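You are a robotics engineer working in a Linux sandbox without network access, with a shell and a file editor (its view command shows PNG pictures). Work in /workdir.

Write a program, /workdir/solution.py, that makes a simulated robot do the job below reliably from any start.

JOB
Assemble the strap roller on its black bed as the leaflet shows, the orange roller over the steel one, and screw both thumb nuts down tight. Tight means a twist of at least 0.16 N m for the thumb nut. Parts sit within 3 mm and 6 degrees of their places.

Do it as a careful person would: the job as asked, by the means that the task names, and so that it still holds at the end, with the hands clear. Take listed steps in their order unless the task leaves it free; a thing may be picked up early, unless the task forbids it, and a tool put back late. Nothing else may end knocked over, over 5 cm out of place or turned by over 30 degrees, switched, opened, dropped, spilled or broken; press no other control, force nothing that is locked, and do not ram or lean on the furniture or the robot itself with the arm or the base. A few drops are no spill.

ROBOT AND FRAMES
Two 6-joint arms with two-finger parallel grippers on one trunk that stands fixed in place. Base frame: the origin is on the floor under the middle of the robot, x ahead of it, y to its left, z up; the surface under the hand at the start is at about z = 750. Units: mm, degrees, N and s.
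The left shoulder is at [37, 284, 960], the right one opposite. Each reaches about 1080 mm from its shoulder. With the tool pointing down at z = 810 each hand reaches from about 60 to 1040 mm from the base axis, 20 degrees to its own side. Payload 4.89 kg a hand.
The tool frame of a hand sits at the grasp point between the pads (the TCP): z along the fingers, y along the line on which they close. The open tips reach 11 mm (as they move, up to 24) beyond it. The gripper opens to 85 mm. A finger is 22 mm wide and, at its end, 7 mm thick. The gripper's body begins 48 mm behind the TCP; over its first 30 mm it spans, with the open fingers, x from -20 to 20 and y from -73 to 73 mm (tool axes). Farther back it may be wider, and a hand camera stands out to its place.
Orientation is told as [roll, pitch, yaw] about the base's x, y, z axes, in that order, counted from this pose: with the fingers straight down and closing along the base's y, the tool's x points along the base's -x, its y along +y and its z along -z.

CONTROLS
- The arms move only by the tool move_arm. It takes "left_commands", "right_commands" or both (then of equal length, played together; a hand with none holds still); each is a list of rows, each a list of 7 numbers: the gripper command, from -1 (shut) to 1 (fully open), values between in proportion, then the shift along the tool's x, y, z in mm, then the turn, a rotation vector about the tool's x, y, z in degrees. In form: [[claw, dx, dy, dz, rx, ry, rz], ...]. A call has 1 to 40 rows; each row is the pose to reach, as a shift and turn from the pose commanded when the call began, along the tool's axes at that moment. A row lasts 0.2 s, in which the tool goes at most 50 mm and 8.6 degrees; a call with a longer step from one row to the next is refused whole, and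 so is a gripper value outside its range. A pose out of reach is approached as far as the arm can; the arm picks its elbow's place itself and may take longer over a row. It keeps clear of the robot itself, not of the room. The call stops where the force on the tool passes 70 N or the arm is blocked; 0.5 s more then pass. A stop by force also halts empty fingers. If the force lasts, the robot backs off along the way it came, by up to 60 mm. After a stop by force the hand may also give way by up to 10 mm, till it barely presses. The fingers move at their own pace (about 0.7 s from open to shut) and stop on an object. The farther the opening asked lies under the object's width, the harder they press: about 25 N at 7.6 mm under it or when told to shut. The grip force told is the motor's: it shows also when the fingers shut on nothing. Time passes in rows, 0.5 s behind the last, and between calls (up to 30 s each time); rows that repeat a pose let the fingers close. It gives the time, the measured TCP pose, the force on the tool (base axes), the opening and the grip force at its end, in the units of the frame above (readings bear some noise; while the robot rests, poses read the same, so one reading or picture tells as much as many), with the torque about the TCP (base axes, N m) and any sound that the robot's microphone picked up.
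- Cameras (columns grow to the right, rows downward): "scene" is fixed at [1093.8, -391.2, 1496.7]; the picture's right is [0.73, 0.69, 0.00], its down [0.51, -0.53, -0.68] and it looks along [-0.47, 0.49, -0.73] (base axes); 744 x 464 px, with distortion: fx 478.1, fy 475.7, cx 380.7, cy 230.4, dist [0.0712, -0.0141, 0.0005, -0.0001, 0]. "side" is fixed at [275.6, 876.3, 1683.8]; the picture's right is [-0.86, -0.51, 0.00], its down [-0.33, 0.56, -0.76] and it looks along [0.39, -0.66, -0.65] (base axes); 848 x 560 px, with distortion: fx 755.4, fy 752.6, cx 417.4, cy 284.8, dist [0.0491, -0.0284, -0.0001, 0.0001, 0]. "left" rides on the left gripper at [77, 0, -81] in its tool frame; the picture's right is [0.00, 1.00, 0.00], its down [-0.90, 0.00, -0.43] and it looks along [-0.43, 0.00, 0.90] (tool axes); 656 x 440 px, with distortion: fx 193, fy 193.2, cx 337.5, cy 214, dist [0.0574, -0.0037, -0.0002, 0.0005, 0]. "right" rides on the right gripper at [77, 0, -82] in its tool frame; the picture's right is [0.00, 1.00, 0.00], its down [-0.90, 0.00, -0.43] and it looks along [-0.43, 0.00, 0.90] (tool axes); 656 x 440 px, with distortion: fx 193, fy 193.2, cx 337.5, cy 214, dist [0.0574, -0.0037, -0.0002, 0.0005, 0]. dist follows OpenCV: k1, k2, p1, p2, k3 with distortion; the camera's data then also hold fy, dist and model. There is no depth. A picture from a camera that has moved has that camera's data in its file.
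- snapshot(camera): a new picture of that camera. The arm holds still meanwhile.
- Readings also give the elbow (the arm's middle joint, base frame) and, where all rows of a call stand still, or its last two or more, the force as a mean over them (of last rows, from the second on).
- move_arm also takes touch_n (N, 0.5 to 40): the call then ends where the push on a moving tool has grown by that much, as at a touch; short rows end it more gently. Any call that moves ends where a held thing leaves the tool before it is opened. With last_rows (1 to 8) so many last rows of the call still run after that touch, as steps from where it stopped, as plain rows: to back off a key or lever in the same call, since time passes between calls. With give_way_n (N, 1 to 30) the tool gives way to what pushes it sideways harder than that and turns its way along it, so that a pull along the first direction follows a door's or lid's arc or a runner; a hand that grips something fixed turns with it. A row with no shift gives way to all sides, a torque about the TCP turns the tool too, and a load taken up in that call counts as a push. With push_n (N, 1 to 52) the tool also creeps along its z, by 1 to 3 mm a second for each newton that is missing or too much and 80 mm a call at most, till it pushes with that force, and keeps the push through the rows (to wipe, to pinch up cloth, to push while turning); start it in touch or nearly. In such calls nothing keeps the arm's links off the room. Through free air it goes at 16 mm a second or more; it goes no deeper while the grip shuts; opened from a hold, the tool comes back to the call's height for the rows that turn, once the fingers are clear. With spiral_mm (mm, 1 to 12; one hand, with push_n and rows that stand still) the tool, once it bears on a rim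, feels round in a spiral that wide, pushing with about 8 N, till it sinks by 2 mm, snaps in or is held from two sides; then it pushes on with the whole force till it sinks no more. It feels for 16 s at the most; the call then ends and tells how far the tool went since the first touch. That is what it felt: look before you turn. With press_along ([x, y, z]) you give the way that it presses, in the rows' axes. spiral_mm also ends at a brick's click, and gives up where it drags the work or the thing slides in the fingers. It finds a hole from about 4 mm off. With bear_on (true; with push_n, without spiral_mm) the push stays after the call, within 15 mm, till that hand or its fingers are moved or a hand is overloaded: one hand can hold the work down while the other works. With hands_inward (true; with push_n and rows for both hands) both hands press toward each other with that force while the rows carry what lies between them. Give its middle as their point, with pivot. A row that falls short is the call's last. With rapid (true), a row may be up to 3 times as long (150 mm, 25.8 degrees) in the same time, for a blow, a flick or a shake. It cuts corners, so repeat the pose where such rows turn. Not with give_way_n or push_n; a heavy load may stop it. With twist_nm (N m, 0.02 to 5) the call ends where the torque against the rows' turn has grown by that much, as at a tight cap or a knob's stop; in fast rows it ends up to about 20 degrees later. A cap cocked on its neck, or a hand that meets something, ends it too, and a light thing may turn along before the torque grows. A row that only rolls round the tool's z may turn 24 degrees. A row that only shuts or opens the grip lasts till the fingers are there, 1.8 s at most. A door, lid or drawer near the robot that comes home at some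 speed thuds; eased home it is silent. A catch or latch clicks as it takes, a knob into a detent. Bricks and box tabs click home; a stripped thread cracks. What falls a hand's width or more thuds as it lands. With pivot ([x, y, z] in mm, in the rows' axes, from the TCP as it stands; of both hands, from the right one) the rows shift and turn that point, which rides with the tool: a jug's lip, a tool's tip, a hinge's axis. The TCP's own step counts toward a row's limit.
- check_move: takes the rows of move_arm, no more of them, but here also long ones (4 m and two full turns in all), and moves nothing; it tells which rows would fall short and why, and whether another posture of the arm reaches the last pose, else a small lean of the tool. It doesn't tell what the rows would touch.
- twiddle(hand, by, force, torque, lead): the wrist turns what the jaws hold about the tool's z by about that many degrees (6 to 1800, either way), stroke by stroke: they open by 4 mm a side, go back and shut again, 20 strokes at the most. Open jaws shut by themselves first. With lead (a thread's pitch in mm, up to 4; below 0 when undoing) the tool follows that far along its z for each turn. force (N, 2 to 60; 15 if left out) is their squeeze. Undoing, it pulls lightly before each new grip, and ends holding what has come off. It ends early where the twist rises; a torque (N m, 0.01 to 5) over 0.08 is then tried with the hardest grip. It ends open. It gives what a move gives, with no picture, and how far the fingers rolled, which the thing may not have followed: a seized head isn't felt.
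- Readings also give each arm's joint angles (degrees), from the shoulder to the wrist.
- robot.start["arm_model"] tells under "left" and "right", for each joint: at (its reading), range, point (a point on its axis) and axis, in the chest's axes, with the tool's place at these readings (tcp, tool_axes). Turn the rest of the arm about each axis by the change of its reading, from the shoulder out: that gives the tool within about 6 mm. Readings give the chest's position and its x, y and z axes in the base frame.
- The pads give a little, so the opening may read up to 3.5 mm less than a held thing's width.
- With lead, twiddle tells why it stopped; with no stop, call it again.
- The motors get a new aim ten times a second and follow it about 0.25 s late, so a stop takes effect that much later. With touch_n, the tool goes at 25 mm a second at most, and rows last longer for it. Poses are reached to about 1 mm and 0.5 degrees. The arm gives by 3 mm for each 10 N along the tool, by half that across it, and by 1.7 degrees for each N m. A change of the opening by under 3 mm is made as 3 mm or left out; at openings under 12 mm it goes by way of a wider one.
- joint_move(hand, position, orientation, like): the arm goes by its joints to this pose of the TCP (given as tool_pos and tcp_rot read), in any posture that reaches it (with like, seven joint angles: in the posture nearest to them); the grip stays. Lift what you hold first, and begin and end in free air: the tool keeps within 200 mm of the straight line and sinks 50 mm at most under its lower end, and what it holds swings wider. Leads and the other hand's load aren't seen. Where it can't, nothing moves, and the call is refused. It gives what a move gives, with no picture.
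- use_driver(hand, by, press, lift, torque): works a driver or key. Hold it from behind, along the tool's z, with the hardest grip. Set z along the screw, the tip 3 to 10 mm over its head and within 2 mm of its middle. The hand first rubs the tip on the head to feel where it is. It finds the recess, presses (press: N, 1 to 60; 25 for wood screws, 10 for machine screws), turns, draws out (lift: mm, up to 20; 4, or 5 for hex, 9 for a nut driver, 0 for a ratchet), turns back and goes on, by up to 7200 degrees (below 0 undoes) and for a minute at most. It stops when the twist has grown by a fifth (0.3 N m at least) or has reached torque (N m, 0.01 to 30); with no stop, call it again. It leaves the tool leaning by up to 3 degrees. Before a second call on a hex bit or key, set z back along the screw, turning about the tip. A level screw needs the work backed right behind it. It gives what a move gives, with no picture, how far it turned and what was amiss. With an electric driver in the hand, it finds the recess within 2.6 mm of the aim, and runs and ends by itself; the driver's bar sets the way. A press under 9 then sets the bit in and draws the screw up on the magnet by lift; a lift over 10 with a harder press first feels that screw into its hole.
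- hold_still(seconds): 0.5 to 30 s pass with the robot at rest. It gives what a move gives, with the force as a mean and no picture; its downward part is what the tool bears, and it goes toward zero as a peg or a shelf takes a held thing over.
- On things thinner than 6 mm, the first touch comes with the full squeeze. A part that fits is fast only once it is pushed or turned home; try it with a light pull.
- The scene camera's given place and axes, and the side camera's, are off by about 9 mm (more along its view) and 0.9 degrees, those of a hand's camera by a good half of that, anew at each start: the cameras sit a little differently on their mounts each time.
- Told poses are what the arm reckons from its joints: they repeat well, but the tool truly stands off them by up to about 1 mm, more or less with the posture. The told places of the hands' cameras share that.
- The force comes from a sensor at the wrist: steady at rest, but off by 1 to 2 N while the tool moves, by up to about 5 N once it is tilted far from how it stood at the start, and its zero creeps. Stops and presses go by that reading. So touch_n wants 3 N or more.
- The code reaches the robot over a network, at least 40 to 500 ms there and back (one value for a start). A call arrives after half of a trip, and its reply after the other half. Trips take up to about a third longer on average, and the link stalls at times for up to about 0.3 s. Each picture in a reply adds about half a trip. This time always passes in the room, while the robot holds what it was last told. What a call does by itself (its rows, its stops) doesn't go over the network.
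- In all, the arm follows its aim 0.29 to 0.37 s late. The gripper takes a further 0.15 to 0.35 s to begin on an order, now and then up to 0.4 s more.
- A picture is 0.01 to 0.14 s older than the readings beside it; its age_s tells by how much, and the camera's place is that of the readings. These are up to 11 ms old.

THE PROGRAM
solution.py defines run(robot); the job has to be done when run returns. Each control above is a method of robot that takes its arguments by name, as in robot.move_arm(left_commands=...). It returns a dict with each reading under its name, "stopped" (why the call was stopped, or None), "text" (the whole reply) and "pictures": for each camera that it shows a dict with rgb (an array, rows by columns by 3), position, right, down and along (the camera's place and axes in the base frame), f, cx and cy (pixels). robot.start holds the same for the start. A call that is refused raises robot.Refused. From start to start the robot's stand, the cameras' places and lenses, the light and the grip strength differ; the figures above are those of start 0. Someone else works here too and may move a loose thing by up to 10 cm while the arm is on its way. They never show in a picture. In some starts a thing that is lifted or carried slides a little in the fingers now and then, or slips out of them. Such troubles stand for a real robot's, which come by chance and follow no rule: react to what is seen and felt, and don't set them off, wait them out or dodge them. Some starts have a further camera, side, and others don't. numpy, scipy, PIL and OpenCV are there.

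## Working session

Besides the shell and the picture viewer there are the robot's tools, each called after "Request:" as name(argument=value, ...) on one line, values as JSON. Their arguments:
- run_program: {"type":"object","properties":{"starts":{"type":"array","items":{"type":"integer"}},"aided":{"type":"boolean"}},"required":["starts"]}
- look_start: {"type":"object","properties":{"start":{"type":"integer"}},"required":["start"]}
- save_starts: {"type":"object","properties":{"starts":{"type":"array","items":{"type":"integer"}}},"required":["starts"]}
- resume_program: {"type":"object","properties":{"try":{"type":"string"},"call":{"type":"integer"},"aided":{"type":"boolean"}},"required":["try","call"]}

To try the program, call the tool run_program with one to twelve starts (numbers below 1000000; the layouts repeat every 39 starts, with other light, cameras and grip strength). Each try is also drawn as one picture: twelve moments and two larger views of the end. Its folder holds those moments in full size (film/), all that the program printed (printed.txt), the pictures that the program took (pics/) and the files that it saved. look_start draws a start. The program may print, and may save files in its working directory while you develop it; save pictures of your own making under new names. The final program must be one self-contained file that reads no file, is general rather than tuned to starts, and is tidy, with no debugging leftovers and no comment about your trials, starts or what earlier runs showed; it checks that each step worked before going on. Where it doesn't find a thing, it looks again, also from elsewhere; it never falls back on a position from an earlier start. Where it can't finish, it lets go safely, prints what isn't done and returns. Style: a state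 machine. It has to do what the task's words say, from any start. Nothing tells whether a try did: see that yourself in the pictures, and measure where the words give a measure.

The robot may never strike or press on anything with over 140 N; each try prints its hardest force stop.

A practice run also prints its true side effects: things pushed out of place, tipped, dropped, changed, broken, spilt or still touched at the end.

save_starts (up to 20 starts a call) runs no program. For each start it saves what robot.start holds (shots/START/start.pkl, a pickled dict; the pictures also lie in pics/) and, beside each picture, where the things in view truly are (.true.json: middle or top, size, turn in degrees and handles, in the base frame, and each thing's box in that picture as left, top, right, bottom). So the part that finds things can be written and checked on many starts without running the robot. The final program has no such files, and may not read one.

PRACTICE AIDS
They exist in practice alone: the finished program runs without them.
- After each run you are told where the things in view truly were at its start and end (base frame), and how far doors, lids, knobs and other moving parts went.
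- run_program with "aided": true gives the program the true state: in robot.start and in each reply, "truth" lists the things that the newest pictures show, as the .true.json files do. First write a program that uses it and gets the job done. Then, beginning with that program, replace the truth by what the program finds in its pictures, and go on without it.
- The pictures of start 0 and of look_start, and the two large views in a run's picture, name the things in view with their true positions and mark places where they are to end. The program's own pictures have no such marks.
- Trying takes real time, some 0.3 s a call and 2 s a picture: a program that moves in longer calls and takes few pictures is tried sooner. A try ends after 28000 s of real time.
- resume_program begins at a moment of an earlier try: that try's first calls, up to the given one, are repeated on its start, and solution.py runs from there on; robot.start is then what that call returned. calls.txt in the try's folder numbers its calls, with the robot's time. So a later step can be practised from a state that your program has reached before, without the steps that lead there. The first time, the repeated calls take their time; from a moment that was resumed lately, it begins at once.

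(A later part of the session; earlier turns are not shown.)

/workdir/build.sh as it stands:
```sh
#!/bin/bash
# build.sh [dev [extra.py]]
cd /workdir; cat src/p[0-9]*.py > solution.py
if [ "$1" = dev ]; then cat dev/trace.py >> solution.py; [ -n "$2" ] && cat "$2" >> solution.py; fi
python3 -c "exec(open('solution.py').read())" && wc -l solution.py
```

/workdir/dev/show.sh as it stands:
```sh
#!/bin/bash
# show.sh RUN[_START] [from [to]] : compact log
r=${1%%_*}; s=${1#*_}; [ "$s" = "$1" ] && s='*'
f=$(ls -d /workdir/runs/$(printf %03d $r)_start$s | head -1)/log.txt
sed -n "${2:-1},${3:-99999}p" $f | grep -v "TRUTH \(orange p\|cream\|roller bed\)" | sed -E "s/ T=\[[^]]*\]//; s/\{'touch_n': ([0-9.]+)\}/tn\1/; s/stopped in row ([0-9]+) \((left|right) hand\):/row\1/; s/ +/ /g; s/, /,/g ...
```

```bash
cd /workdir && n=$(grep -n "did not close" runs/022_start36/log.txt | head -1 | cut -d: -f1); W=230 dev/show.sh 22_36 $((n-25)) $((n+55))
```

```text
 #257 t=730.7 twid l n=0 {'by': 1564.24,'lead': 1.25,'torque': 0.26} p=[822.6,116.5,933.6] r=[-0.4,0.0,-51.5] F=[0.4,-0.3,1.9] o=44.4 the twist at the wrist rose to the torque asked for
 TEXT fingers rolled: 411.0 | strokes: 5 | stopped: the twist at the wrist rose to the torque asked for
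 height 2.13 off [0. 0. 0. 0. 0. 0.]
== release [left thumb nut] #257 t=730.7
 #258 t=733.2 move l n=2 p=[822.6,116.5,933.6] r=[-0.4,0.0,-51.5] F=[0.3,-0.1,2.1] o=39.2 
 #259 t=735.7 move l n=6 p=[822.8,117.1,988.4] r=[-0.4,0.0,-51.5] F=[-0.1,0.3,0.2] o=39.2 
== check [left thumb nut] #259 t=735.7
 #261 pic 46 left [822.8,117.1,988.4] [-0.1,0.0,0.5]
 best bed of 1 ev=0.57 [810.38 54.77 772.92 -0. 0.06 -0.2 ] d=[ 0.1 -0.49 -0.13 -0.04 -0.01 -0.26]
 best nut of 3 ev=0.69 [822.71 115.81 910.13 0.5 -0.22 100.02] d=[ 0.32 -0.39 0.56 0.42 0.1 9.96]
 CHECK left thumb nut off [ 0.32 -0.41 0.58 0.43 0.1 9.91] seated True
== choose [right thumb nut] #261 t=737.3
 PLAN right thumb nut right w29.0 cost 1.0 lean 0 0 seat=True target [822.3 -6.26 909.41 0.06 0.04 119.8 ] 0.1s
== approach [right thumb nut] #261 t=737.3
 #262 t=742.6 move l n=14 p=[429.5,379.8,1100.0] r=[-0.1,-0.1,0.2] F=[-0.4,-0.1,0.8] o=39.2 
 #263 t=746.7 move r n=14 p=[866.9,-336.6,856.6] r=[-0.2,0.5,-14.4] F=[-0.4,0.7,-0.4] o=45.1 
 #265 pic 47 right [866.8,-336.5,856.4] [-0.9,0.7,-1.0]
 best nut of 3 ev=0.74 [ 867.36 -334.91 781.12 0.01 0.08 22.79] d=[-0.16 0.68 0.06 0.01 0. 7.17]
 best nut of 1 ev=0.74 [ 867.36 -334.89 781.13 0.01 0.08 21.42] d=[-0. 0.01 0.01 -0. -0. -1.37]
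 best guide of 1 ev=0.79 [ 779.74 -324.65 796.7 -0.15 0.02 90.2 ] d=[-0.38 0.22 0.03 -0. 0. 0.26]
 #266 t=750.9 move r n=2 p=[868.1,-334.9,858.5] r=[-0.3,-0.1,-7.3] F=[-0.2,0.0,-0.7] o=45.1 
== make_room [right thumb nut] #266 t=750.9
== grasp [right thumb nut] #266 t=750.9
 #267 t=754.9 move r n=14 tn5.0 p=[867.6,-334.8,803.5] r=[-0.3,-0.1,-7.4] F=[-0.2,0.0,-0.5] o=45.1 
 #268 t=757.1 move r n=2 p=[867.7,-334.8,803.7] r=[-0.3,-0.1,-7.4] F=[-0.4,0.3,-0.3] o=0.0 
 TROUBLE Trouble('the fingers did not close on the part')
right thumb nut: the fingers did not close on the part
== recover [right thumb nut] #268 t=757.1
 #269 t=759.1 move r n=2 p=[867.7,-334.8,803.7] r=[-0.3,-0.1,-7.4] F=[-0.6,0.1,-0.3] o=34.1 
 #270 t=761.5 move r n=6 p=[867.7,-334.8,858.5] r=[-0.3,-0.1,-7.4] F=[-0.2,0.3,-0.7] o=34.1 
== choose [right thumb nut] #270 t=761.5
== search [right thumb nut] #270 t=761.5
 #271 t=767.0 move r n=21 p=[876.2,-339.1,888.9] r=[-0.1,-9.9,99.9] F=[-0.5,-0.1,-1.0] o=84.7 
 #273 pic 48 right [876.2,-339.2,889.0] [-0.6,-0.3,-1.1]
 #274 t=774.2 move r n=17 p=[842.8,-342.3,886.4] r=[-0.1,-20.3,-0.1] F=[0.3,0.3,0.2] o=84.7 
 #276 pic 49 right [842.8,-342.2,886.2] [0.3,0.5,0.3]
 #277 t=781.3 move r n=17 p=[861.4,-326.9,889.0] r=[0.3,-10.0,-100.2] F=[-0.6,0.5,-0.4] o=84.7 
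 #279 pic 50 right [861.4,-327.1,889.0] [-0.5,0.3,-0.4]
 best nut of 10 ev=0.28 [ 868.15 -288.77 781.29 176.22 36.54 -0.14] 
 best nut of 4 none
 best nut of 6 ev=0.68 [ 865.15 -283.88 782.4 -3.5 -0.91 -72.8 ] 
== choose [right thumb nut] #279 t=782.9
 PLAN right thumb nut right w29.0 cost 1.0 lean 3 0 seat=True target [822.3 -6.26 909.41 0.06 0.04 119.8 ] 0.1s
== approach [right thumb nut] #279 t=782.9
 #280 t=792.3 move r n=15 p=[867.4,-279.3,859.0] r=[-3.3,0.3,-12.7] F=[0.0,0.1,-0.7] o=44.9 
 #282 pic 51 right [867.4,-279.4,859.3] [-0.5,0.0,-0.4]
 best nut of 3 ev=0.78 [ 865.04 -283.65 782.41 -3.45 -0.4 -48.77] d=[-0.11 0.24 0.01 0.4 1.11 24.01]
 best nut of 1 ev=0.78 [ 865.04 -283.64 782.41 -3.45 -0.42 -48.11] d=[ 0. 0.01 0. 0. -0. 0.65]
 best guide of 1 ev=0.77 [ 779.97 -325.22 796.7 -0.15 0.02 90.12] d=[-0.15 -0.35 0.04 -0. 0. 0.18]
 #283 t=796.5 move r n=2 p=[867.1,-279.2,859.1] r=[-3.1,-0.3,-19.1] F=[-0.3,0.5,-0.4] o=44.9 
== make_room [right thumb nut] #283 t=796.5
== grasp [right thumb nut] #283 t=796.5
 #284 t=800.5 move r n=14 tn5.0 p=[866.6,-282.5,804.1] r=[-3.1,-0.3,-19.0] F=[-0.5,0.3,-0.3] o=44.9 
 #285 t=803.1 move r n=2 p=[866.6,-282.4,804.5] r=[-3.0,-0.3,-19.0] F=[-0.4,0.3,0.1] o=27.9 
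 #286 t=805.3 move r n=5 tn15.0 p=[866.3,-282.3,829.7] r=[-3.1,-0.3,-19.0] F=[-0.2,0.6,-2.0] o=27.9 
== carry [right thumb nut] #286 t=805.3
 #287 t=810.4 move r n=19 p=[837.7,2.9,963.0] r=[-0.3,0.0,29.4] F=[-0.8,0.2,-1.0] o=27.9 
== align [right thumb nut] #287 t=810.4
 #289 pic 52 right [837.8,2.7,962.7] [-0.4,0.1,-1.1]
 best nut of 1 ev=0.69 [ 0.72 0.02 22.13 -127.34 -126.5 0.25] d=[-0.46 0.02 -0.01 -0.12 0.24 -0.14]
 best nut of 3 ev=0.67 [ -0.3 -0.07 23.47 127.69 126.85 0.63] d=[-1.48 -0.07 1.33 -0.1 -0.52 -0.15]
 best bed of 1 ev=0.71 [810.32 55.38 773.07 0. 0.06 -0.15] d=[-0.05 0.6 0.16 0. -0. 0.05]
 #290 t=815.8 move r n=4 p=[823.1,-5.4,951.6] r=[-0.1,-0.5,29.4] F=[-0.5,0.5,-0.9] o=27.9 
 #291 t=817.2 move r n=1 p=[823.0,-5.3,951.4] r=[-0.1,-0.5,29.4] F=[-0.3,0.5,-0.8] o=27.9 
 settled err [ 0.16 0.25 -0.32 -0.29 -0.26 -0.08]
== lower [right thumb nut] #291 t=817.2
 #292 t=820.2 move r n=9 tn5.0 p=[822.8,-5.8,940.6] r=[-0.2,-0.5,29.4] F=[-0.8,0.3,-0.9] o=27.5 row9 TOUCH
 height 8.88 off [ 0.08 -0.4 8.88 -0.38 -0.31 -0.08]
== run_down [right thumb nut] #292 t=820.2
 #293 t=822.8 move r n=7 {'twist_nm': 0.12} p=[821.9,-6.8,939.9] r=[0.0,0.2,-121.0] F=[-4.2,-4.9,-1.5] o=27.5 
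 #294 t=825.6 move r n=2 p=[821.8,-6.8,939.9] r=[0.1,0.2,-121.2] F=[-0.4,0.6,-0.5] o=38.1 
 #295 t=829.4 move r n=13 p=[822.8,-5.4,939.7] r=[-0.3,0.5,179.5] F=[-0.1,0.5,-0.4] o=38.1 
 #296 t=831.5 move r n=2 p=[823.1,-6.2,939.9] r=[-0.1,0.5,179.3] F=[-0.7,-2.1,-0.3] o=29.7 
 #297 t=835.7 move r n=13 {'twist_nm': 0.12} p=[822.6,-5.2,938.4] r=[0.2,0.5,-120.8] F=[-1.6,-1.2,-0.4] o=27.5 
 #298 t=837.6 move r n=2 p=[822.7,-5.2,938.4] r=[0.2,0.5,-120.7] F=[-0.4,0.4,-0.6] o=38.1 
 #299 t=841.4 move r n=13 p=[822.8,-5.5,938.7] r=[-0.6,0.5,179.7] F=[-0.3,-0.4,-0.4] o=38.1 
 #300 t=843.4 move r n=2 p=[822.8,-6.0,939.3] r=[-0.3,0.4,179.4] F=[-1.5,-3.6,-0.2] o=29.7 
 #301 t=847.2 move r n=13 {'twist_nm': 0.12} p=[822.4,-5.9,937.8] r=[0.1,0.4,-120.7] F=[-1.5,-2.0,-0.4] o=29.3 
 #302 t=849.2 move r n=2 p=[822.9,-4.9,937.7] r=[0.2,0.5,-120.4] F=[-0.4,0.1,-0.5] o=38.5 
 #303 t=853.1 move r n=13 p=[822.8,-5.4,938.1] r=[-0.5,0.5,179.5] F=[-0.4,0.3,-0.7] o=38.1 
 #304 t=855.9 move r n=2 p=[822.9,-6.0,938.2] r=[-0.4,0.5,179.2] F=[-0.6,-2.6,-0.5] o=29.7 
```

```bash
cd /workdir && cat dev/x2.py; cp -r src src_v6; nproc; free -g | head -2
```

```text
# ---- injected drops
import zlib
INJECT=dict(rng=None,armed=set(),job=None)
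_play=Hand.play
def play(self,tools,opening=None,**o):
    job=INJECT['job']
    if self.held and job and len(job.todo) in INJECT['armed'] and 'push_n' not in o and 'twist_nm' not in o and opening is None:
        hit=np.nonzero(INJECT['rng'].random(len(tools))<1/22)[0]
        if len(hit):
            INJECT['armed'].discard(len(job.todo))
            _play(self,tools[:hit[0]+1],None,**o)
            held,self.held=self.held,None; w=self.opening
            print('  INJECT drop',NAMES[held.kind],p6(held.place()))
            _play(self,[self.aim]*2,w+7); self.held=held
            held.go_missing(); _play(self,[self.aim]*2,None); raise Trouble('the part has left the fingers')
    return _play(self,tools,opening,**o)
Hand.play=play
def run(robot):
    import sys; sys.stdout=open('log.txt','w',buffering=1)
    rng=INJECT['rng']=np.random.default_rng(zlib.crc32(robot.start['pictures']['left']['rgb'].tobytes()))
    first=rng.integers(0,8); n=len(STEPS)
    INJECT['armed']={n-k for k in range(n) if k>=first or rng.random()<0.15}; print('armed',sorted(INJECT['armed']))
    try: INJECT['job']=Job(Spy(robot)); INJECT['job'].run()
    except Exception: print(traceback.format_exc()[-1500:])
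2
               total        used        free      shared  buff/cache   available
Mem:               3           0           3           0           0           3
```

```bash
cd /workdir && ./build.sh dev dev/x2.py
```

```text
2139 solution.py
```

Request:
run_program(starts=[40,41,42,43,44,45,46,47], aided=true)

```text
start 40: the program ran to its end; ended at 1912 s after 672 calls; force stops 0; side effects: sr nut0 was dropped, not set down; sr low was dropped, not set down; sr bridge was dropped, not set down; sr cheek0 was dropped, not set down; picture: runs/023_start40/film.png
truly, at the start (base frame, mm): slotted cheek middle [905.0, 255.0, 811.0], turned 90.0 degrees; brass pressure pad middle [823.0, 255.0, 788.0], turned -90.0 degrees; slotted cheek middle [905.0, -27.0, 811.0], turned 0.0 degrees; brass pressure pad middle [823.0, -22.0, 788.0], turned -90.0 degrees; steel roller middle [917.0, -130.0, 793.0], turned -166.0 degrees; rubber roller middle [857.0, -130.0, 793.0], turned -166.0 degrees; bridge bar middle [805.0, -140.0, 788.0], turned -90.0 degrees; strap guide middle [830.0, -275.0, 797.0], turned 0.0 degrees; thumb nut middle [917.0, -225.0, 782.0], turned -90.0 degrees; thumb nut middle [917.0, -285.0, 782.0], turned -90.0 degrees; roller bed middle [860.0, 105.0, 846.0], turned -90.0 degrees
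truly, at the end (base frame, mm): slotted cheek middle [872.0, 159.0, 836.0], turned 89.0 degrees; brass pressure pad middle [872.0, 148.0, 876.0], turned 89.0 degrees; slotted cheek middle [871.0, 51.0, 836.0], turned -90.0 degrees; steel roller middle [872.0, 105.0, 825.0], turned 179.0 degrees; rubber roller middle [871.0, 105.0, 855.0], turned -1.0 degrees; bridge bar middle [871.0, 104.0, 896.0], turned -90.0 degrees; strap guide middle [830.0, 106.0, 823.0], turned -90.0 degrees; thumb nut middle [872.0, 166.0, 911.0], turned 112.0 degrees; thumb nut middle [871.0, 44.0, 911.0], turned 134.0 degrees

start 41: the program ran to its end; ended at 846 s after 409 calls; force stops 0; side effects: sr high on the floor; picture: runs/023_start41/film.png
truly, at the start (base frame, mm): slotted cheek middle [805.0, 205.0, 811.0], turned 90.0 degrees; brass pressure pad middle [723.0, 205.0, 788.0], turned -90.0 degrees; slotted cheek middle [805.0, -77.0, 811.0], turned 0.0 degrees; brass pressure pad middle [723.0, -72.0, 788.0], turned -90.0 degrees; steel roller middle [817.0, -180.0, 793.0], turned -166.0 degrees; rubber roller middle [757.0, -180.0, 793.0], turned -166.0 degrees; bridge bar middle [705.0, -190.0, 788.0], turned -90.0 degrees; strap guide middle [730.0, -325.0, 797.0], turned 0.0 degrees; thumb nut middle [817.0, -275.0, 782.0], turned -90.0 degrees; thumb nut middle [817.0, -335.0, 782.0], turned -90.0 degrees; roller bed middle [760.0, 55.0, 846.0], turned -90.0 degrees; narrow cloth offcut middle [865.0, 271.0, 751.0], its own corners [[795.0, 325.0, 751.0], [849.0, 222.0, 752.0], [932.0, 251.0, 750.0], [934.0, 305.0, 762.0]], 100% lying open
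truly, at the end (base frame, mm): slotted cheek middle [772.0, 109.0, 836.0], turned 90.0 degrees; brass pressure pad middle [723.0, 205.0, 788.0], turned -90.0 degrees; slotted cheek middle [772.0, 1.0, 836.0], turned -90.0 degrees; brass pressure pad middle [723.0, -72.0, 788.0], turned -90.0 degrees; steel roller middle [772.0, 54.0, 825.0], turned 137.0 degrees; rubber roller middle [190.0, -245.0, 15.0], turned -124.0 degrees; bridge bar middle [705.0, -190.0, 788.0], turned -90.0 degrees; strap guide middle [730.0, -325.0, 798.0], turned 0.0 degrees; thumb nut middle [817.0, -275.0, 782.0], turned -90.0 degrees; thumb nut middle [817.0, -335.0, 782.0], turned -90.0 degrees

start 42: the program ran to its end; ended at 1157 s after 504 calls; force stops 0; side effects: none; picture: runs/023_start42/film.png
truly, at the start (base frame, mm): slotted cheek middle [855.0, 305.0, 811.0], turned 90.0 degrees; brass pressure pad middle [773.0, 305.0, 788.0], turned -90.0 degrees; slotted cheek middle [855.0, 23.0, 811.0], turned 0.0 degrees; brass pressure pad middle [773.0, 28.0, 788.0], turned -90.0 degrees; steel roller middle [867.0, -80.0, 793.0], turned -166.0 degrees; rubber roller middle [807.0, -80.0, 793.0], turned -166.0 degrees; bridge bar middle [755.0, -90.0, 788.0], turned -90.0 degrees; strap guide middle [780.0, -225.0, 797.0], turned 0.0 degrees; thumb nut middle [867.0, -175.0, 782.0], turned -90.0 degrees; thumb nut middle [867.0, -235.0, 782.0], turned -90.0 degrees; roller bed middle [810.0, 155.0, 846.0], turned -90.0 degrees
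truly, at the end (base frame, mm): slotted cheek middle [823.0, 209.0, 836.0], turned 89.0 degrees; brass pressure pad middle [823.0, 199.0, 876.0], turned -91.0 degrees; slotted cheek middle [821.0, 100.0, 836.0], turned -91.0 degrees; brass pressure pad middle [821.0, 112.0, 876.0], turned -90.0 degrees; steel roller middle [822.0, 156.0, 825.0], turned 180.0 degrees; rubber roller middle [822.0, 155.0, 855.0], turned 50.0 degrees; bridge bar middle [822.0, 154.0, 896.0], turned -90.0 degrees; strap guide middle [779.0, 156.0, 823.0], turned -91.0 degrees; thumb nut middle [822.0, 216.0, 911.0], turned -72.0 degrees; thumb nut middle [822.0, 94.0, 911.0], turned -41.0 degrees

start 43: the program ran to its end; ended at 1717 s after 704 calls; force stops 0; side effects: sr high was dropped, not set down; sr bridge was dropped, not set down; sr low was dropped, not set down; sr cheek0 was dropped, not set down; picture: runs/023_start43/film.png
truly, at the start (base frame, mm): slotted cheek middle [855.0, 255.0, 811.0], turned 90.0 degrees; brass pressure pad middle [773.0, 255.0, 788.0], turned -90.0 degrees; slotted cheek middle [855.0, -27.0, 811.0], turned 0.0 degrees; brass pressure pad middle [773.0, -22.0, 788.0], turned -90.0 degrees; steel roller middle [867.0, -130.0, 793.0], turned -166.0 degrees; rubber roller middle [807.0, -130.0, 793.0], turned -166.0 degrees; bridge bar middle [755.0, -140.0, 788.0], turned -90.0 degrees; strap guide middle [780.0, -275.0, 797.0], turned 0.0 degrees; thumb nut middle [867.0, -225.0, 782.0], turned -90.0 degrees; thumb nut middle [867.0, -285.0, 782.0], turned -90.0 degrees; roller bed middle [810.0, 105.0, 846.0], turned -90.0 degrees
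truly, at the end (base frame, mm): slotted cheek middle [822.0, 158.0, 836.0], turned 90.0 degrees; brass pressure pad middle [822.0, 148.0, 876.0], turned 90.0 degrees; slotted cheek middle [822.0, 50.0, 836.0], turned -90.0 degrees; brass pressure pad middle [821.0, 61.0, 876.0], turned 90.0 degrees; steel roller middle [822.0, 103.0, 825.0], turned 100.0 degrees; rubber roller middle [822.0, 104.0, 855.0], turned 0.0 degrees; bridge bar middle [822.0, 105.0, 896.0], turned -90.0 degrees; strap guide middle [780.0, 105.0, 823.0], turned -91.0 degrees; thumb nut middle [822.0, 166.0, 911.0], turned -83.0 degrees; thumb nut middle [822.0, 44.0, 911.0], turned -82.0 degrees

start 44: the program ran to its end; ended at 1450 s after 590 calls; force stops 0; side effects: none; picture: runs/023_start44/film.png
truly, at the start (base frame, mm): slotted cheek middle [905.0, 155.0, 811.0], turned 90.0 degrees; brass pressure pad middle [823.0, 155.0, 788.0], turned -90.0 degrees; slotted cheek middle [905.0, -127.0, 811.0], turned 0.0 degrees; brass pressure pad middle [823.0, -122.0, 788.0], turned -90.0 degrees; steel roller middle [917.0, -230.0, 793.0], turned -166.0 degrees; rubber roller middle [857.0, -230.0, 793.0], turned -166.0 degrees; bridge bar middle [805.0, -240.0, 788.0], turned -90.0 degrees; strap guide middle [830.0, -375.0, 797.0], turned 0.0 degrees; thumb nut middle [917.0, -325.0, 782.0], turned -90.0 degrees; thumb nut middle [917.0, -385.0, 782.0], turned -90.0 degrees
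truly, at the end (base frame, mm): slotted cheek middle [872.0, 59.0, 836.0], turned 89.0 degrees; brass pressure pad middle [872.0, 48.0, 876.0], turned -91.0 degrees; slotted cheek middle [872.0, -50.0, 836.0], turned -89.0 degrees; brass pressure pad middle [872.0, -39.0, 876.0], turned -90.0 degrees; steel roller middle [871.0, 5.0, 825.0], turned 0.0 degrees; rubber roller middle [872.0, 3.0, 855.0], turned 173.0 degrees; bridge bar middle [873.0, 4.0, 896.0], turned 90.0 degrees; strap guide middle [830.0, 4.0, 823.0], turned 90.0 degrees; thumb nut middle [872.0, 66.0, 911.0], turned 44.0 degrees; thumb nut middle [872.0, -56.0, 911.0], turned -36.0 degrees

start 45: the program ran to its end; ended at 1393 s after 545 calls; force stops 0; side effects: none; picture: runs/023_start45/film.png
truly, at the start (base frame, mm): slotted cheek middle [855.0, 205.0, 811.0], turned 90.0 degrees; brass pressure pad middle [773.0, 205.0, 788.0], turned -90.0 degrees; slotted cheek middle [855.0, -77.0, 811.0], turned 0.0 degrees; brass pressure pad middle [773.0, -72.0, 788.0], turned -90.0 degrees; steel roller middle [867.0, -180.0, 793.0], turned -166.0 degrees; rubber roller middle [807.0, -180.0, 793.0], turned -166.0 degrees; bridge bar middle [755.0, -190.0, 788.0], turned -90.0 degrees; strap guide middle [780.0, -325.0, 797.0], turned 0.0 degrees; thumb nut middle [867.0, -275.0, 782.0], turned -90.0 degrees; thumb nut middle [867.0, -335.0, 782.0], turned -90.0 degrees; roller bed middle [810.0, 55.0, 846.0], turned -90.0 degrees
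truly, at the end (base frame, mm): slotted cheek middle [822.0, 109.0, 836.0], turned 90.0 degrees; brass pressure pad middle [822.0, 98.0, 876.0], turned -90.0 degrees; slotted cheek middle [821.0, 1.0, 836.0], turned -90.0 degrees; brass pressure pad middle [821.0, 11.0, 876.0], turned -90.0 degrees; steel roller middle [821.0, 54.0, 825.0], turned 180.0 degrees; rubber roller middle [822.0, 55.0, 855.0], turned 173.0 degrees; bridge bar middle [823.0, 54.0, 896.0], turned -90.0 degrees; strap guide middle [780.0, 55.0, 823.0], turned 90.0 degrees; thumb nut middle [822.0, 116.0, 911.0], turned -68.0 degrees; thumb nut middle [822.0, -6.0, 911.0], turned -37.0 degrees

start 46: the program ran to its end; ended at 1246 s after 492 calls; force stops 0; side effects: none; picture: runs/023_start46/film.png
truly, at the start (base frame, mm): slotted cheek middle [805.0, 255.0, 811.0], turned 90.0 degrees; brass pressure pad middle [723.0, 255.0, 788.0], turned -90.0 degrees; slotted cheek middle [805.0, -27.0, 811.0], turned 0.0 degrees; brass pressure pad middle [723.0, -22.0, 788.0], turned -90.0 degrees; steel roller middle [817.0, -130.0, 793.0], turned -166.0 degrees; rubber roller middle [757.0, -130.0, 793.0], turned -166.0 degrees; bridge bar middle [705.0, -140.0, 788.0], turned -90.0 degrees; strap guide middle [730.0, -275.0, 797.0], turned 0.0 degrees; thumb nut middle [817.0, -225.0, 782.0], turned -90.0 degrees; thumb nut middle [817.0, -285.0, 782.0], turned -90.0 degrees; roller bed middle [760.0, 105.0, 846.0], turned -90.0 degrees; narrow cloth offcut middle [865.0, 321.0, 751.0], its own corners [[795.0, 375.0, 751.0], [849.0, 272.0, 752.0], [932.0, 301.0, 750.0], [934.0, 355.0, 762.0]], 100% lying open; leaflet middle [937.0, 30.0, 932.0], turned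 -90.0 degrees; curl of ravelled yarn middle [903.0, 346.0, 755.0], its own corners [[904.0, 359.0, 753.0], [890.0, 346.0, 751.0], [899.0, 336.0, 755.0], [921.0, 344.0, 760.0]], 100% lying open; slanted cloth offcut middle [939.0, -273.0, 751.0], its own corners [[932.0, -206.0, 753.0], [906.0, -311.0, 753.0], [1006.0, -314.0, 752.0], [972.0, -232.0, 750.0]], 100% lying open; cream project board middle [857.0, -10.0, 774.0], turned -90.0 degrees
truly, at the end (base frame, mm): slotted cheek middle [772.0, 159.0, 836.0], turned 89.0 degrees; brass pressure pad middle [772.0, 149.0, 876.0], turned -91.0 degrees; slotted cheek middle [771.0, 51.0, 836.0], turned -90.0 degrees; brass pressure pad middle [772.0, 61.0, 876.0], turned -89.0 degrees; steel roller middle [772.0, 105.0, 825.0], turned 180.0 degrees; rubber roller middle [771.0, 105.0, 855.0], turned 164.0 degrees; bridge bar middle [772.0, 105.0, 896.0], turned -90.0 degrees; strap guide middle [730.0, 105.0, 823.0], turned -91.0 degrees; thumb nut middle [772.0, 166.0, 911.0], turned -68.0 degrees; thumb nut middle [772.0, 44.0, 911.0], turned -52.0 degrees

start 47: the program ran to its end; ended at 1501 s after 630 calls; force stops 0; side effects: none; picture: runs/023_start47/film.png
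truly, at the start (base frame, mm): slotted cheek middle [805.0, 305.0, 811.0], turned 90.0 degrees; brass pressure pad middle [723.0, 305.0, 788.0], turned -90.0 degrees; slotted cheek middle [805.0, 23.0, 811.0], turned 0.0 degrees; brass pressure pad middle [723.0, 28.0, 788.0], turned -90.0 degrees; steel roller middle [817.0, -80.0, 793.0], turned -166.0 degrees; rubber roller middle [757.0, -80.0, 793.0], turned -166.0 degrees; bridge bar middle [705.0, -90.0, 788.0], turned -90.0 degrees; strap guide middle [730.0, -225.0, 797.0], turned 0.0 degrees; thumb nut middle [817.0, -175.0, 782.0], turned -90.0 degrees; thumb nut middle [817.0, -235.0, 782.0], turned -90.0 degrees; narrow cloth offcut middle [865.0, 371.0, 751.0], its own corners [[795.0, 425.0, 751.0], [849.0, 322.0, 752.0], [932.0, 351.0, 750.0], [934.0, 405.0, 762.0]], 100% lying open; curl of ravelled yarn middle [903.0, 396.0, 755.0], its own corners [[904.0, 409.0, 753.0], [890.0, 396.0, 751.0], [899.0, 386.0, 755.0], [921.0, 394.0, 760.0]], 100% lying open; roller bed middle [760.0, 155.0, 846.0], turned -90.0 degrees; frayed cloth sliver middle [910.0, 418.0, 756.0], its own corners [[897.0, 431.0, 751.0], [916.0, 399.0, 761.0], [918.0, 405.0, 761.0], [906.0, 429.0, 754.0]], 100% lying open; small card sheet middle [907.0, 545.0, 750.0], its own corners [[775.0, 670.0, 750.0], [834.0, 379.0, 750.0], [1040.0, 421.0, 751.0], [981.0, 712.0, 750.0]], 100% lying open; large cloth offcut middle [965.0, 323.0, 754.0], its own corners [[919.0, 404.0, 761.0], [880.0, 299.0, 753.0], [1033.0, 213.0, 752.0], [1042.0, 360.0, 751.0]], 100% lying open
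truly, at the end (base frame, mm): slotted cheek middle [772.0, 209.0, 836.0], turned 90.0 degrees; brass pressure pad middle [771.0, 199.0, 876.0], turned -90.0 degrees; slotted cheek middle [772.0, 101.0, 836.0], turned -90.0 degrees; brass pressure pad middle [772.0, 113.0, 876.0], turned -90.0 degrees; steel roller middle [772.0, 154.0, 825.0], turned -180.0 degrees; rubber roller middle [772.0, 156.0, 855.0], turned 6.0 degrees; bridge bar middle [772.0, 155.0, 896.0], turned -90.0 degrees; strap guide middle [730.0, 155.0, 823.0], turned 89.0 degrees; thumb nut middle [772.0, 216.0, 911.0], turned -4.0 degrees; thumb nut middle [772.0, 94.0, 911.0], turned -81.0 degrees
```

```bash
cd /workdir; for s in 40 41 42 43 44 45 46 47; do echo "#### $s"; grep -E "^== (replan|set_down|drag)|TROUBLE|INJECT|Not done|Done|nowhere|seat=False|PLAN none" runs/023_start$s/log.txt | cut -c1-170; done
```

```text
#### 40
  INJECT drop cheek [871.77 119.39 965.06   0.09   0.07   0.15]
  TROUBLE Trouble('the part has left the fingers')
  INJECT drop steel [896.02 -21.35 939.42 -32.44  -0.1  176.99]
  TROUBLE Trouble('the part has left the fingers')
  INJECT drop rubber [860.82 -83.15 849.84  -0.17  -9.45  -0.32]
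  TROUBLE Trouble('the part has left the fingers')
  INJECT drop pad [822.66 255.52 803.42   0.    -0.18  -2.49]
  TROUBLE Trouble('the part has left the fingers')
  INJECT drop pad [851.24  26.92 948.61   0.07   0.25  -0.12]
  TROUBLE Trouble('the part has left the fingers')
  PLAN right pressure pad right w14.0 cost 17.9 lean 15 15 seat=False target [ 809.98  -18.8   787.76    0.06    0.08 -120.03] 3.0s
  INJECT drop bridge [ 842.67  -25.68  941.11   -0.41 -179.96   -0.05]
  TROUBLE Trouble('the part has left the fingers')
  PLAN left thumb nut right w29.0 cost 7.7 lean 0 0 seat=False target [809.98 -30.8  782.27  -0.08   0.03  89.97] 0.5s
  INJECT drop nut [852.61  56.02 942.96  -0.06   0.32  70.24]
  TROUBLE Trouble('the part has left the fingers')
  PLAN left thumb nut left w29.0 cost 44.0 lean 59 30 seat=False target [810.11 245.2  788.12  80.93 -46.68 -46.81] 10.6s
== replan [left thumb nut] #457 t=1234.4
  PLAN left thumb nut left w28 cost 28.6 lean 30 36 seat=False target [810.11 245.2  788.12  29.52 110.34 110.37] 3.1s
  PLAN left thumb nut left w29.0 cost 19.1 lean 52 38 seat=False target [809.98 -30.8  782.27  -0.07   0.05  59.97] 2.4s
  PLAN right thumb nut right w29.0 cost 11.4 lean 0 0 seat=False target [809.97 -42.8  782.27  -0.08   0.03  89.97] 0.3s
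  INJECT drop nut [809.8  -42.85 787.3   -0.07  -0.1   90.  ]
  TROUBLE Trouble('the part has left the fingers')
  INJECT drop guide [828.87 105.48 849.1   -0.25  -0.4    0.17]
  TROUBLE Trouble('the part has left the fingers')
Done.
#### 41
  INJECT drop steel [ 805.01 -116.23  856.62   -0.08  -13.13   -0.32]
  TROUBLE Trouble('the part has left the fingers')
  INJECT drop rubber [768.17   0.57 945.58  -0.05   0.27 179.9 ]
  TROUBLE Trouble('the part has left the fingers')
orange roller: the part is nowhere to be seen
Not done: orange roller, left pressure pad, right pressure pad, bridge bar, left thumb nut, right thumb nut, strap guide
#### 42
== replan [right cheek] #75 t=164.2
  INJECT drop steel [822.24 153.42 891.09  -0.09   0.11  -0.11]
  TROUBLE Trouble('the part has left the fingers')
  INJECT drop pad [773.57 304.96 801.51   0.04   0.15 176.38]
  TROUBLE Trouble('the part has left the fingers')
  PLAN left thumb nut right w29.0 cost 7.7 lean 0 0 seat=False target [759.8   18.85 781.79   0.05   0.03 -90.07] 0.6s
  INJECT drop nut [ 866.79 -175.42  807.33    0.01    0.07  -69.91]
  TROUBLE Trouble('the part has left the fingers')
  PLAN left thumb nut right w29.0 cost 7.7 lean 0 0 seat=False target [759.8   18.85 781.79   0.05   0.03 -90.07] 0.3s
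  PLAN right thumb nut right w29.0 cost 7.8 lean 0 0 seat=False target [759.8   18.85 781.79   0.05   0.03 -90.07] 0.3s
  TROUBLE Trouble('the part has left the fingers')
  PLAN right thumb nut right w29.0 cost 7.8 lean 0 0 seat=False target [759.8   18.85 781.79   0.05   0.03 -90.07] 0.4s
  INJECT drop nut [808.74 -68.19 821.35   0.11   0.36 -80.11]
  TROUBLE Trouble('the part has left the fingers')
  INJECT drop guide [773.4  138.74 951.29  -0.5    0.26   2.73]
  TROUBLE Trouble('the part has left the fingers')
Done.
#### 43
  INJECT drop cheek [842.11 203.33 970.39  -0.2    0.01   0.06]
  TROUBLE Trouble('the part has left the fingers')
  PLAN left cheek left w34.0 cost 18.4 lean 45 45 seat=False target [831.81 244.76 810.91  -0.05  -0.   149.93] 0.9s
  INJECT drop cheek [ 822.     51.5   885.4     0.01    0.01 -179.9 ]
  TROUBLE Trouble('the part has left the fingers')
  INJECT drop steel [848.6  -37.05 901.54 -24.5   -0.07 178.14]
  TROUBLE Trouble('the part has left the fingers')
  INJECT drop rubber [813.11 -37.12 904.78  -0.43  -3.84   0.09]
  TROUBLE Trouble('the part has left the fingers')
  INJECT drop pad [806.79 152.51 950.11   0.17  -0.6  179.92]
  TROUBLE Trouble('the part has left the fingers')
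  PLAN left pressure pad left w14.0 cost 26.4 lean 45 45 seat=False target [759.81 244.85 787.95  -0.04   0.01 119.93] 7.6s
  INJECT drop pad [822.63  20.63 943.34  -0.02  -0.09   0.08]
  TROUBLE Trouble('the part has left the fingers')
  PLAN right pressure pad right w14.0 cost 26.6 lean 45 45 seat=False target [819.47 -31.22 787.97  -0.02   0.03  29.93] 8.0s
  INJECT drop bridge [ 801.27    0.42  941.62 -179.96    0.15   -0.08]
  TROUBLE Trouble('the part has left the fingers')
  PLAN left thumb nut right w29.0 cost 7.7 lean 0 0 seat=False target [759.47 -31.15 782.5   -0.03   0.02  89.93] 0.6s
  INJECT drop nut [759.9  -30.36 786.72   0.19  -0.25  89.92]
  TROUBLE Trouble('the part has left the fingers')
  INJECT drop nut [ 867.02 -284.49  792.92    0.03    0.01  100.84]
  TROUBLE Trouble('the part has left the fingers')
  INJECT drop guide [ 778.99 -216.33  823.87   -0.36    0.89   76.21]
  TROUBLE Trouble('the part has left the fingers')
Done.
#### 44
  INJECT drop cheek [904.79 154.18 826.16  -0.11  -0.03  -0.69]
  TROUBLE Trouble('the part has left the fingers')
  INJECT drop cheek [ 904.02 -120.53  839.99   -0.99   -0.21  -99.1 ]
  TROUBLE Trouble('the part has left the fingers')
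  INJECT drop steel [ 872.95    4.6   926.79   18.92   -0.27 -178.98]
  TROUBLE Trouble('the part has left the fingers')
  INJECT drop rubber [ 856.25 -230.89  812.02    0.08    0.38  179.86]
  TROUBLE Trouble('the part has left the fingers')
  INJECT drop pad [828.45 136.82 812.92   0.02   0.02  -2.24]
  TROUBLE Trouble('the part has left the fingers')
  INJECT drop pad [ 871.5   -39.07  889.41    0.19   -0.1  -179.83]
  TROUBLE Trouble('the part has left the fingers')
  INJECT drop bridge [ 823.01 -147.49  820.69 -179.83    0.13   -0.13]
  TROUBLE Trouble('the part has left the fingers')
  PLAN left thumb nut right w29.0 cost 9.7 lean 7 8 seat=False target [810.04 145.12 781.97  -0.06  -0.02 119.95] 0.6s
  INJECT drop nut [ 909.24 -287.42  822.26    0.01    0.05   77.22]
  TROUBLE Trouble('the part has left the fingers')
  PLAN left thumb nut right w29.0 cost 45.0 lean 60 30 seat=False target [810.04 145.12 787.97  29.58 110.32 110.39] 7.6s
  PLAN left thumb nut left w29.0 cost 20.1 lean 52 37 seat=False target [846.06 169.08 781.93  -0.01   0.06 -90.05] 1.2s
  INJECT drop guide [ 829.   -375.71  816.95   -0.01   -0.18  -89.87]
  TROUBLE Trouble('the part has left the fingers')
Done.
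#### 45
  TROUBLE Trouble('the part has swung in the fingers')
  INJECT drop pad [822.12  97.07 875.52  -0.07   0.4   -0.63]
  TROUBLE Trouble('the part has left the fingers')
  INJECT drop pad [784.83 -61.1  817.61   0.02  -0.01   0.45]
  TROUBLE Trouble('the part has left the fingers')
  PLAN right pressure pad right w14.0 cost 25.5 lean 45 45 seat=False target [ 808.16 -176.99  787.01    0.02    0.05   89.97] 7.3s
  INJECT drop bridge [790.55 -81.93 938.8    0.1  179.87   0.16]
  TROUBLE Trouble('the part has left the fingers')
  PLAN left thumb nut right w29.0 cost 7.8 lean 0 0 seat=False target [760.21 -80.96 781.6    0.05  -0.02 -90.03] 0.6s
  INJECT drop nut [ 866.99 -275.6   791.94    0.      0.06 -108.32]
  TROUBLE Trouble('the part has left the fingers')
  PLAN left thumb nut right w29.0 cost 7.7 lean 0 0 seat=False target [760.21 -80.96 781.6    0.05  -0.02 -90.03] 0.3s
  INJECT drop nut [ 864.09 -299.61  806.56    0.07    0.14   81.01]
  TROUBLE Trouble('the part has left the fingers')
  INJECT drop guide [ 780.32 -185.03  837.79    1.09    2.07  -57.34]
  TROUBLE Trouble('the part has left the fingers')
Done.
#### 46
  INJECT drop pad [772.24  61.17 900.07  -0.14  -0.03  -0.21]
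  TROUBLE Trouble('the part has left the fingers')
  INJECT drop bridge [ 705.05 -140.93  798.21 -179.99    0.09    0.03]
  TROUBLE Trouble('the part has left the fingers')
  PLAN left thumb nut right w29.0 cost 7.8 lean 0 0 seat=False target [710.08 -30.89 782.51  -0.08   0.03  90.  ] 0.7s
  INJECT drop nut [807.36 -56.42 822.75  -0.11   0.16 105.08]
  TROUBLE Trouble('the part has left the fingers')
  INJECT drop guide [ 729.62 -113.58  838.94   -0.88    2.16   51.57]
  TROUBLE Trouble('the part has left the fingers')
  PLAN strap guide right w52.0 cost 20.5 lean 50 30 seat=False target [ 710.08 -246.89  797.62   -0.11   -0.05  180.  ] 11.7s
Done.
#### 47
  INJECT drop cheek [801.37 286.2  836.72  -0.13  -0.    -0.58]
  TROUBLE Trouble('the part has left the fingers')
  INJECT drop steel [ 771.34  154.51  890.9    19.16    0.21 -178.68]
  TROUBLE Trouble('the part has left the fingers')
  INJECT drop rubber [757.18 -79.74 825.62  -0.18  -0.05  -0.25]
  TROUBLE Trouble('the part has left the fingers')
  INJECT drop pad [ 760.04  193.73  949.02    2.08   -2.12 -137.21]
  TROUBLE Trouble('the part has left the fingers')
  PLAN left pressure pad left w11.0 cost 12.0 lean 1 0 seat=False target [794.13 318.92 787.6   -0.06  -0.05 149.98] 3.7s
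  INJECT drop pad [722.49  27.45 798.42  -0.05   0.02  -0.14]
  TROUBLE Trouble('the part has left the fingers')
  INJECT drop bridge [ 707.82  -83.73  813.04 -179.91    0.08   -0.11]
  TROUBLE Trouble('the part has left the fingers')
  PLAN left thumb nut right w29.0 cost 7.7 lean 0 0 seat=False target [710.    18.96 782.42  -0.07  -0.01  89.98] 0.7s
  INJECT drop nut [726.74  52.62 920.58  -0.22  -0.06  65.67]
  TROUBLE Trouble('the part has left the fingers')
  INJECT drop nut [ 817.37 -235.34  787.46   -0.03    0.05   99.21]
  TROUBLE Trouble('the part has left the fingers')
  INJECT drop guide [730.08  -0.26 859.36   1.46   3.91 -36.63]
  TROUBLE Trouble('the part has left the fingers')
Done.
```

```bash
cd /workdir && grep -l Traceback runs/0{19,20,21,22,23}_*/log.txt; ./build.sh; awk 'length>120{c++} END{print c}' solution.py; awk 'length>120{print FILENAME":"FNR": "length}' src/*.py | tr '\n' ' '; python3 -m pyflakes solution.py 2>&1 | head; python3 -m pycodestyle --version; python3 -m pylint --version 2>&1 | head -1
```

```text
2010 solution.py
30
src/p2_models.py:52: 121 src/p2_models.py:176: 131 src/p3_vision.py:73: 121 src/p3_vision.py:74: 122 src/p3_vision.py:145: 121 src/p3_vision.py:157: 124 src/p3_vision.py:250: 124 src/p3_vision.py:354: 135 src/p3_vision.py:397: 126 src/p3_vision.py:427: 124 src/p4_hand.py:117: 131 src/p4_hand.py:145: 121 src/p5_plan.py:37: 131 src/p5_plan.py:39: 127 src/p5_plan.py:56: 123 src/p5_plan.py:66: 131 src/p5_plan.py:202: 122 src/p5_plan.py:211: 123 src/p5_plan.py:233: 121 src/p5_plan.py:244: 121 src/p5_plan.py:247: 123 src/p5_plan.py:248: 123 src/p5_plan.py:281: 122 src/p6_room.py:174: 125 src/p6_room.py:175: 121 src/p6_room.py:208: 122 src/p7_job.py:80: 128 src/p7_job.py:84: 122 src/p7_job.py:219: 138 src/p7_job.py:325: 123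 
python3.13: No module named pyflakes
python3.13: No module named pylint
python3.13: No module named pycodestyle
```

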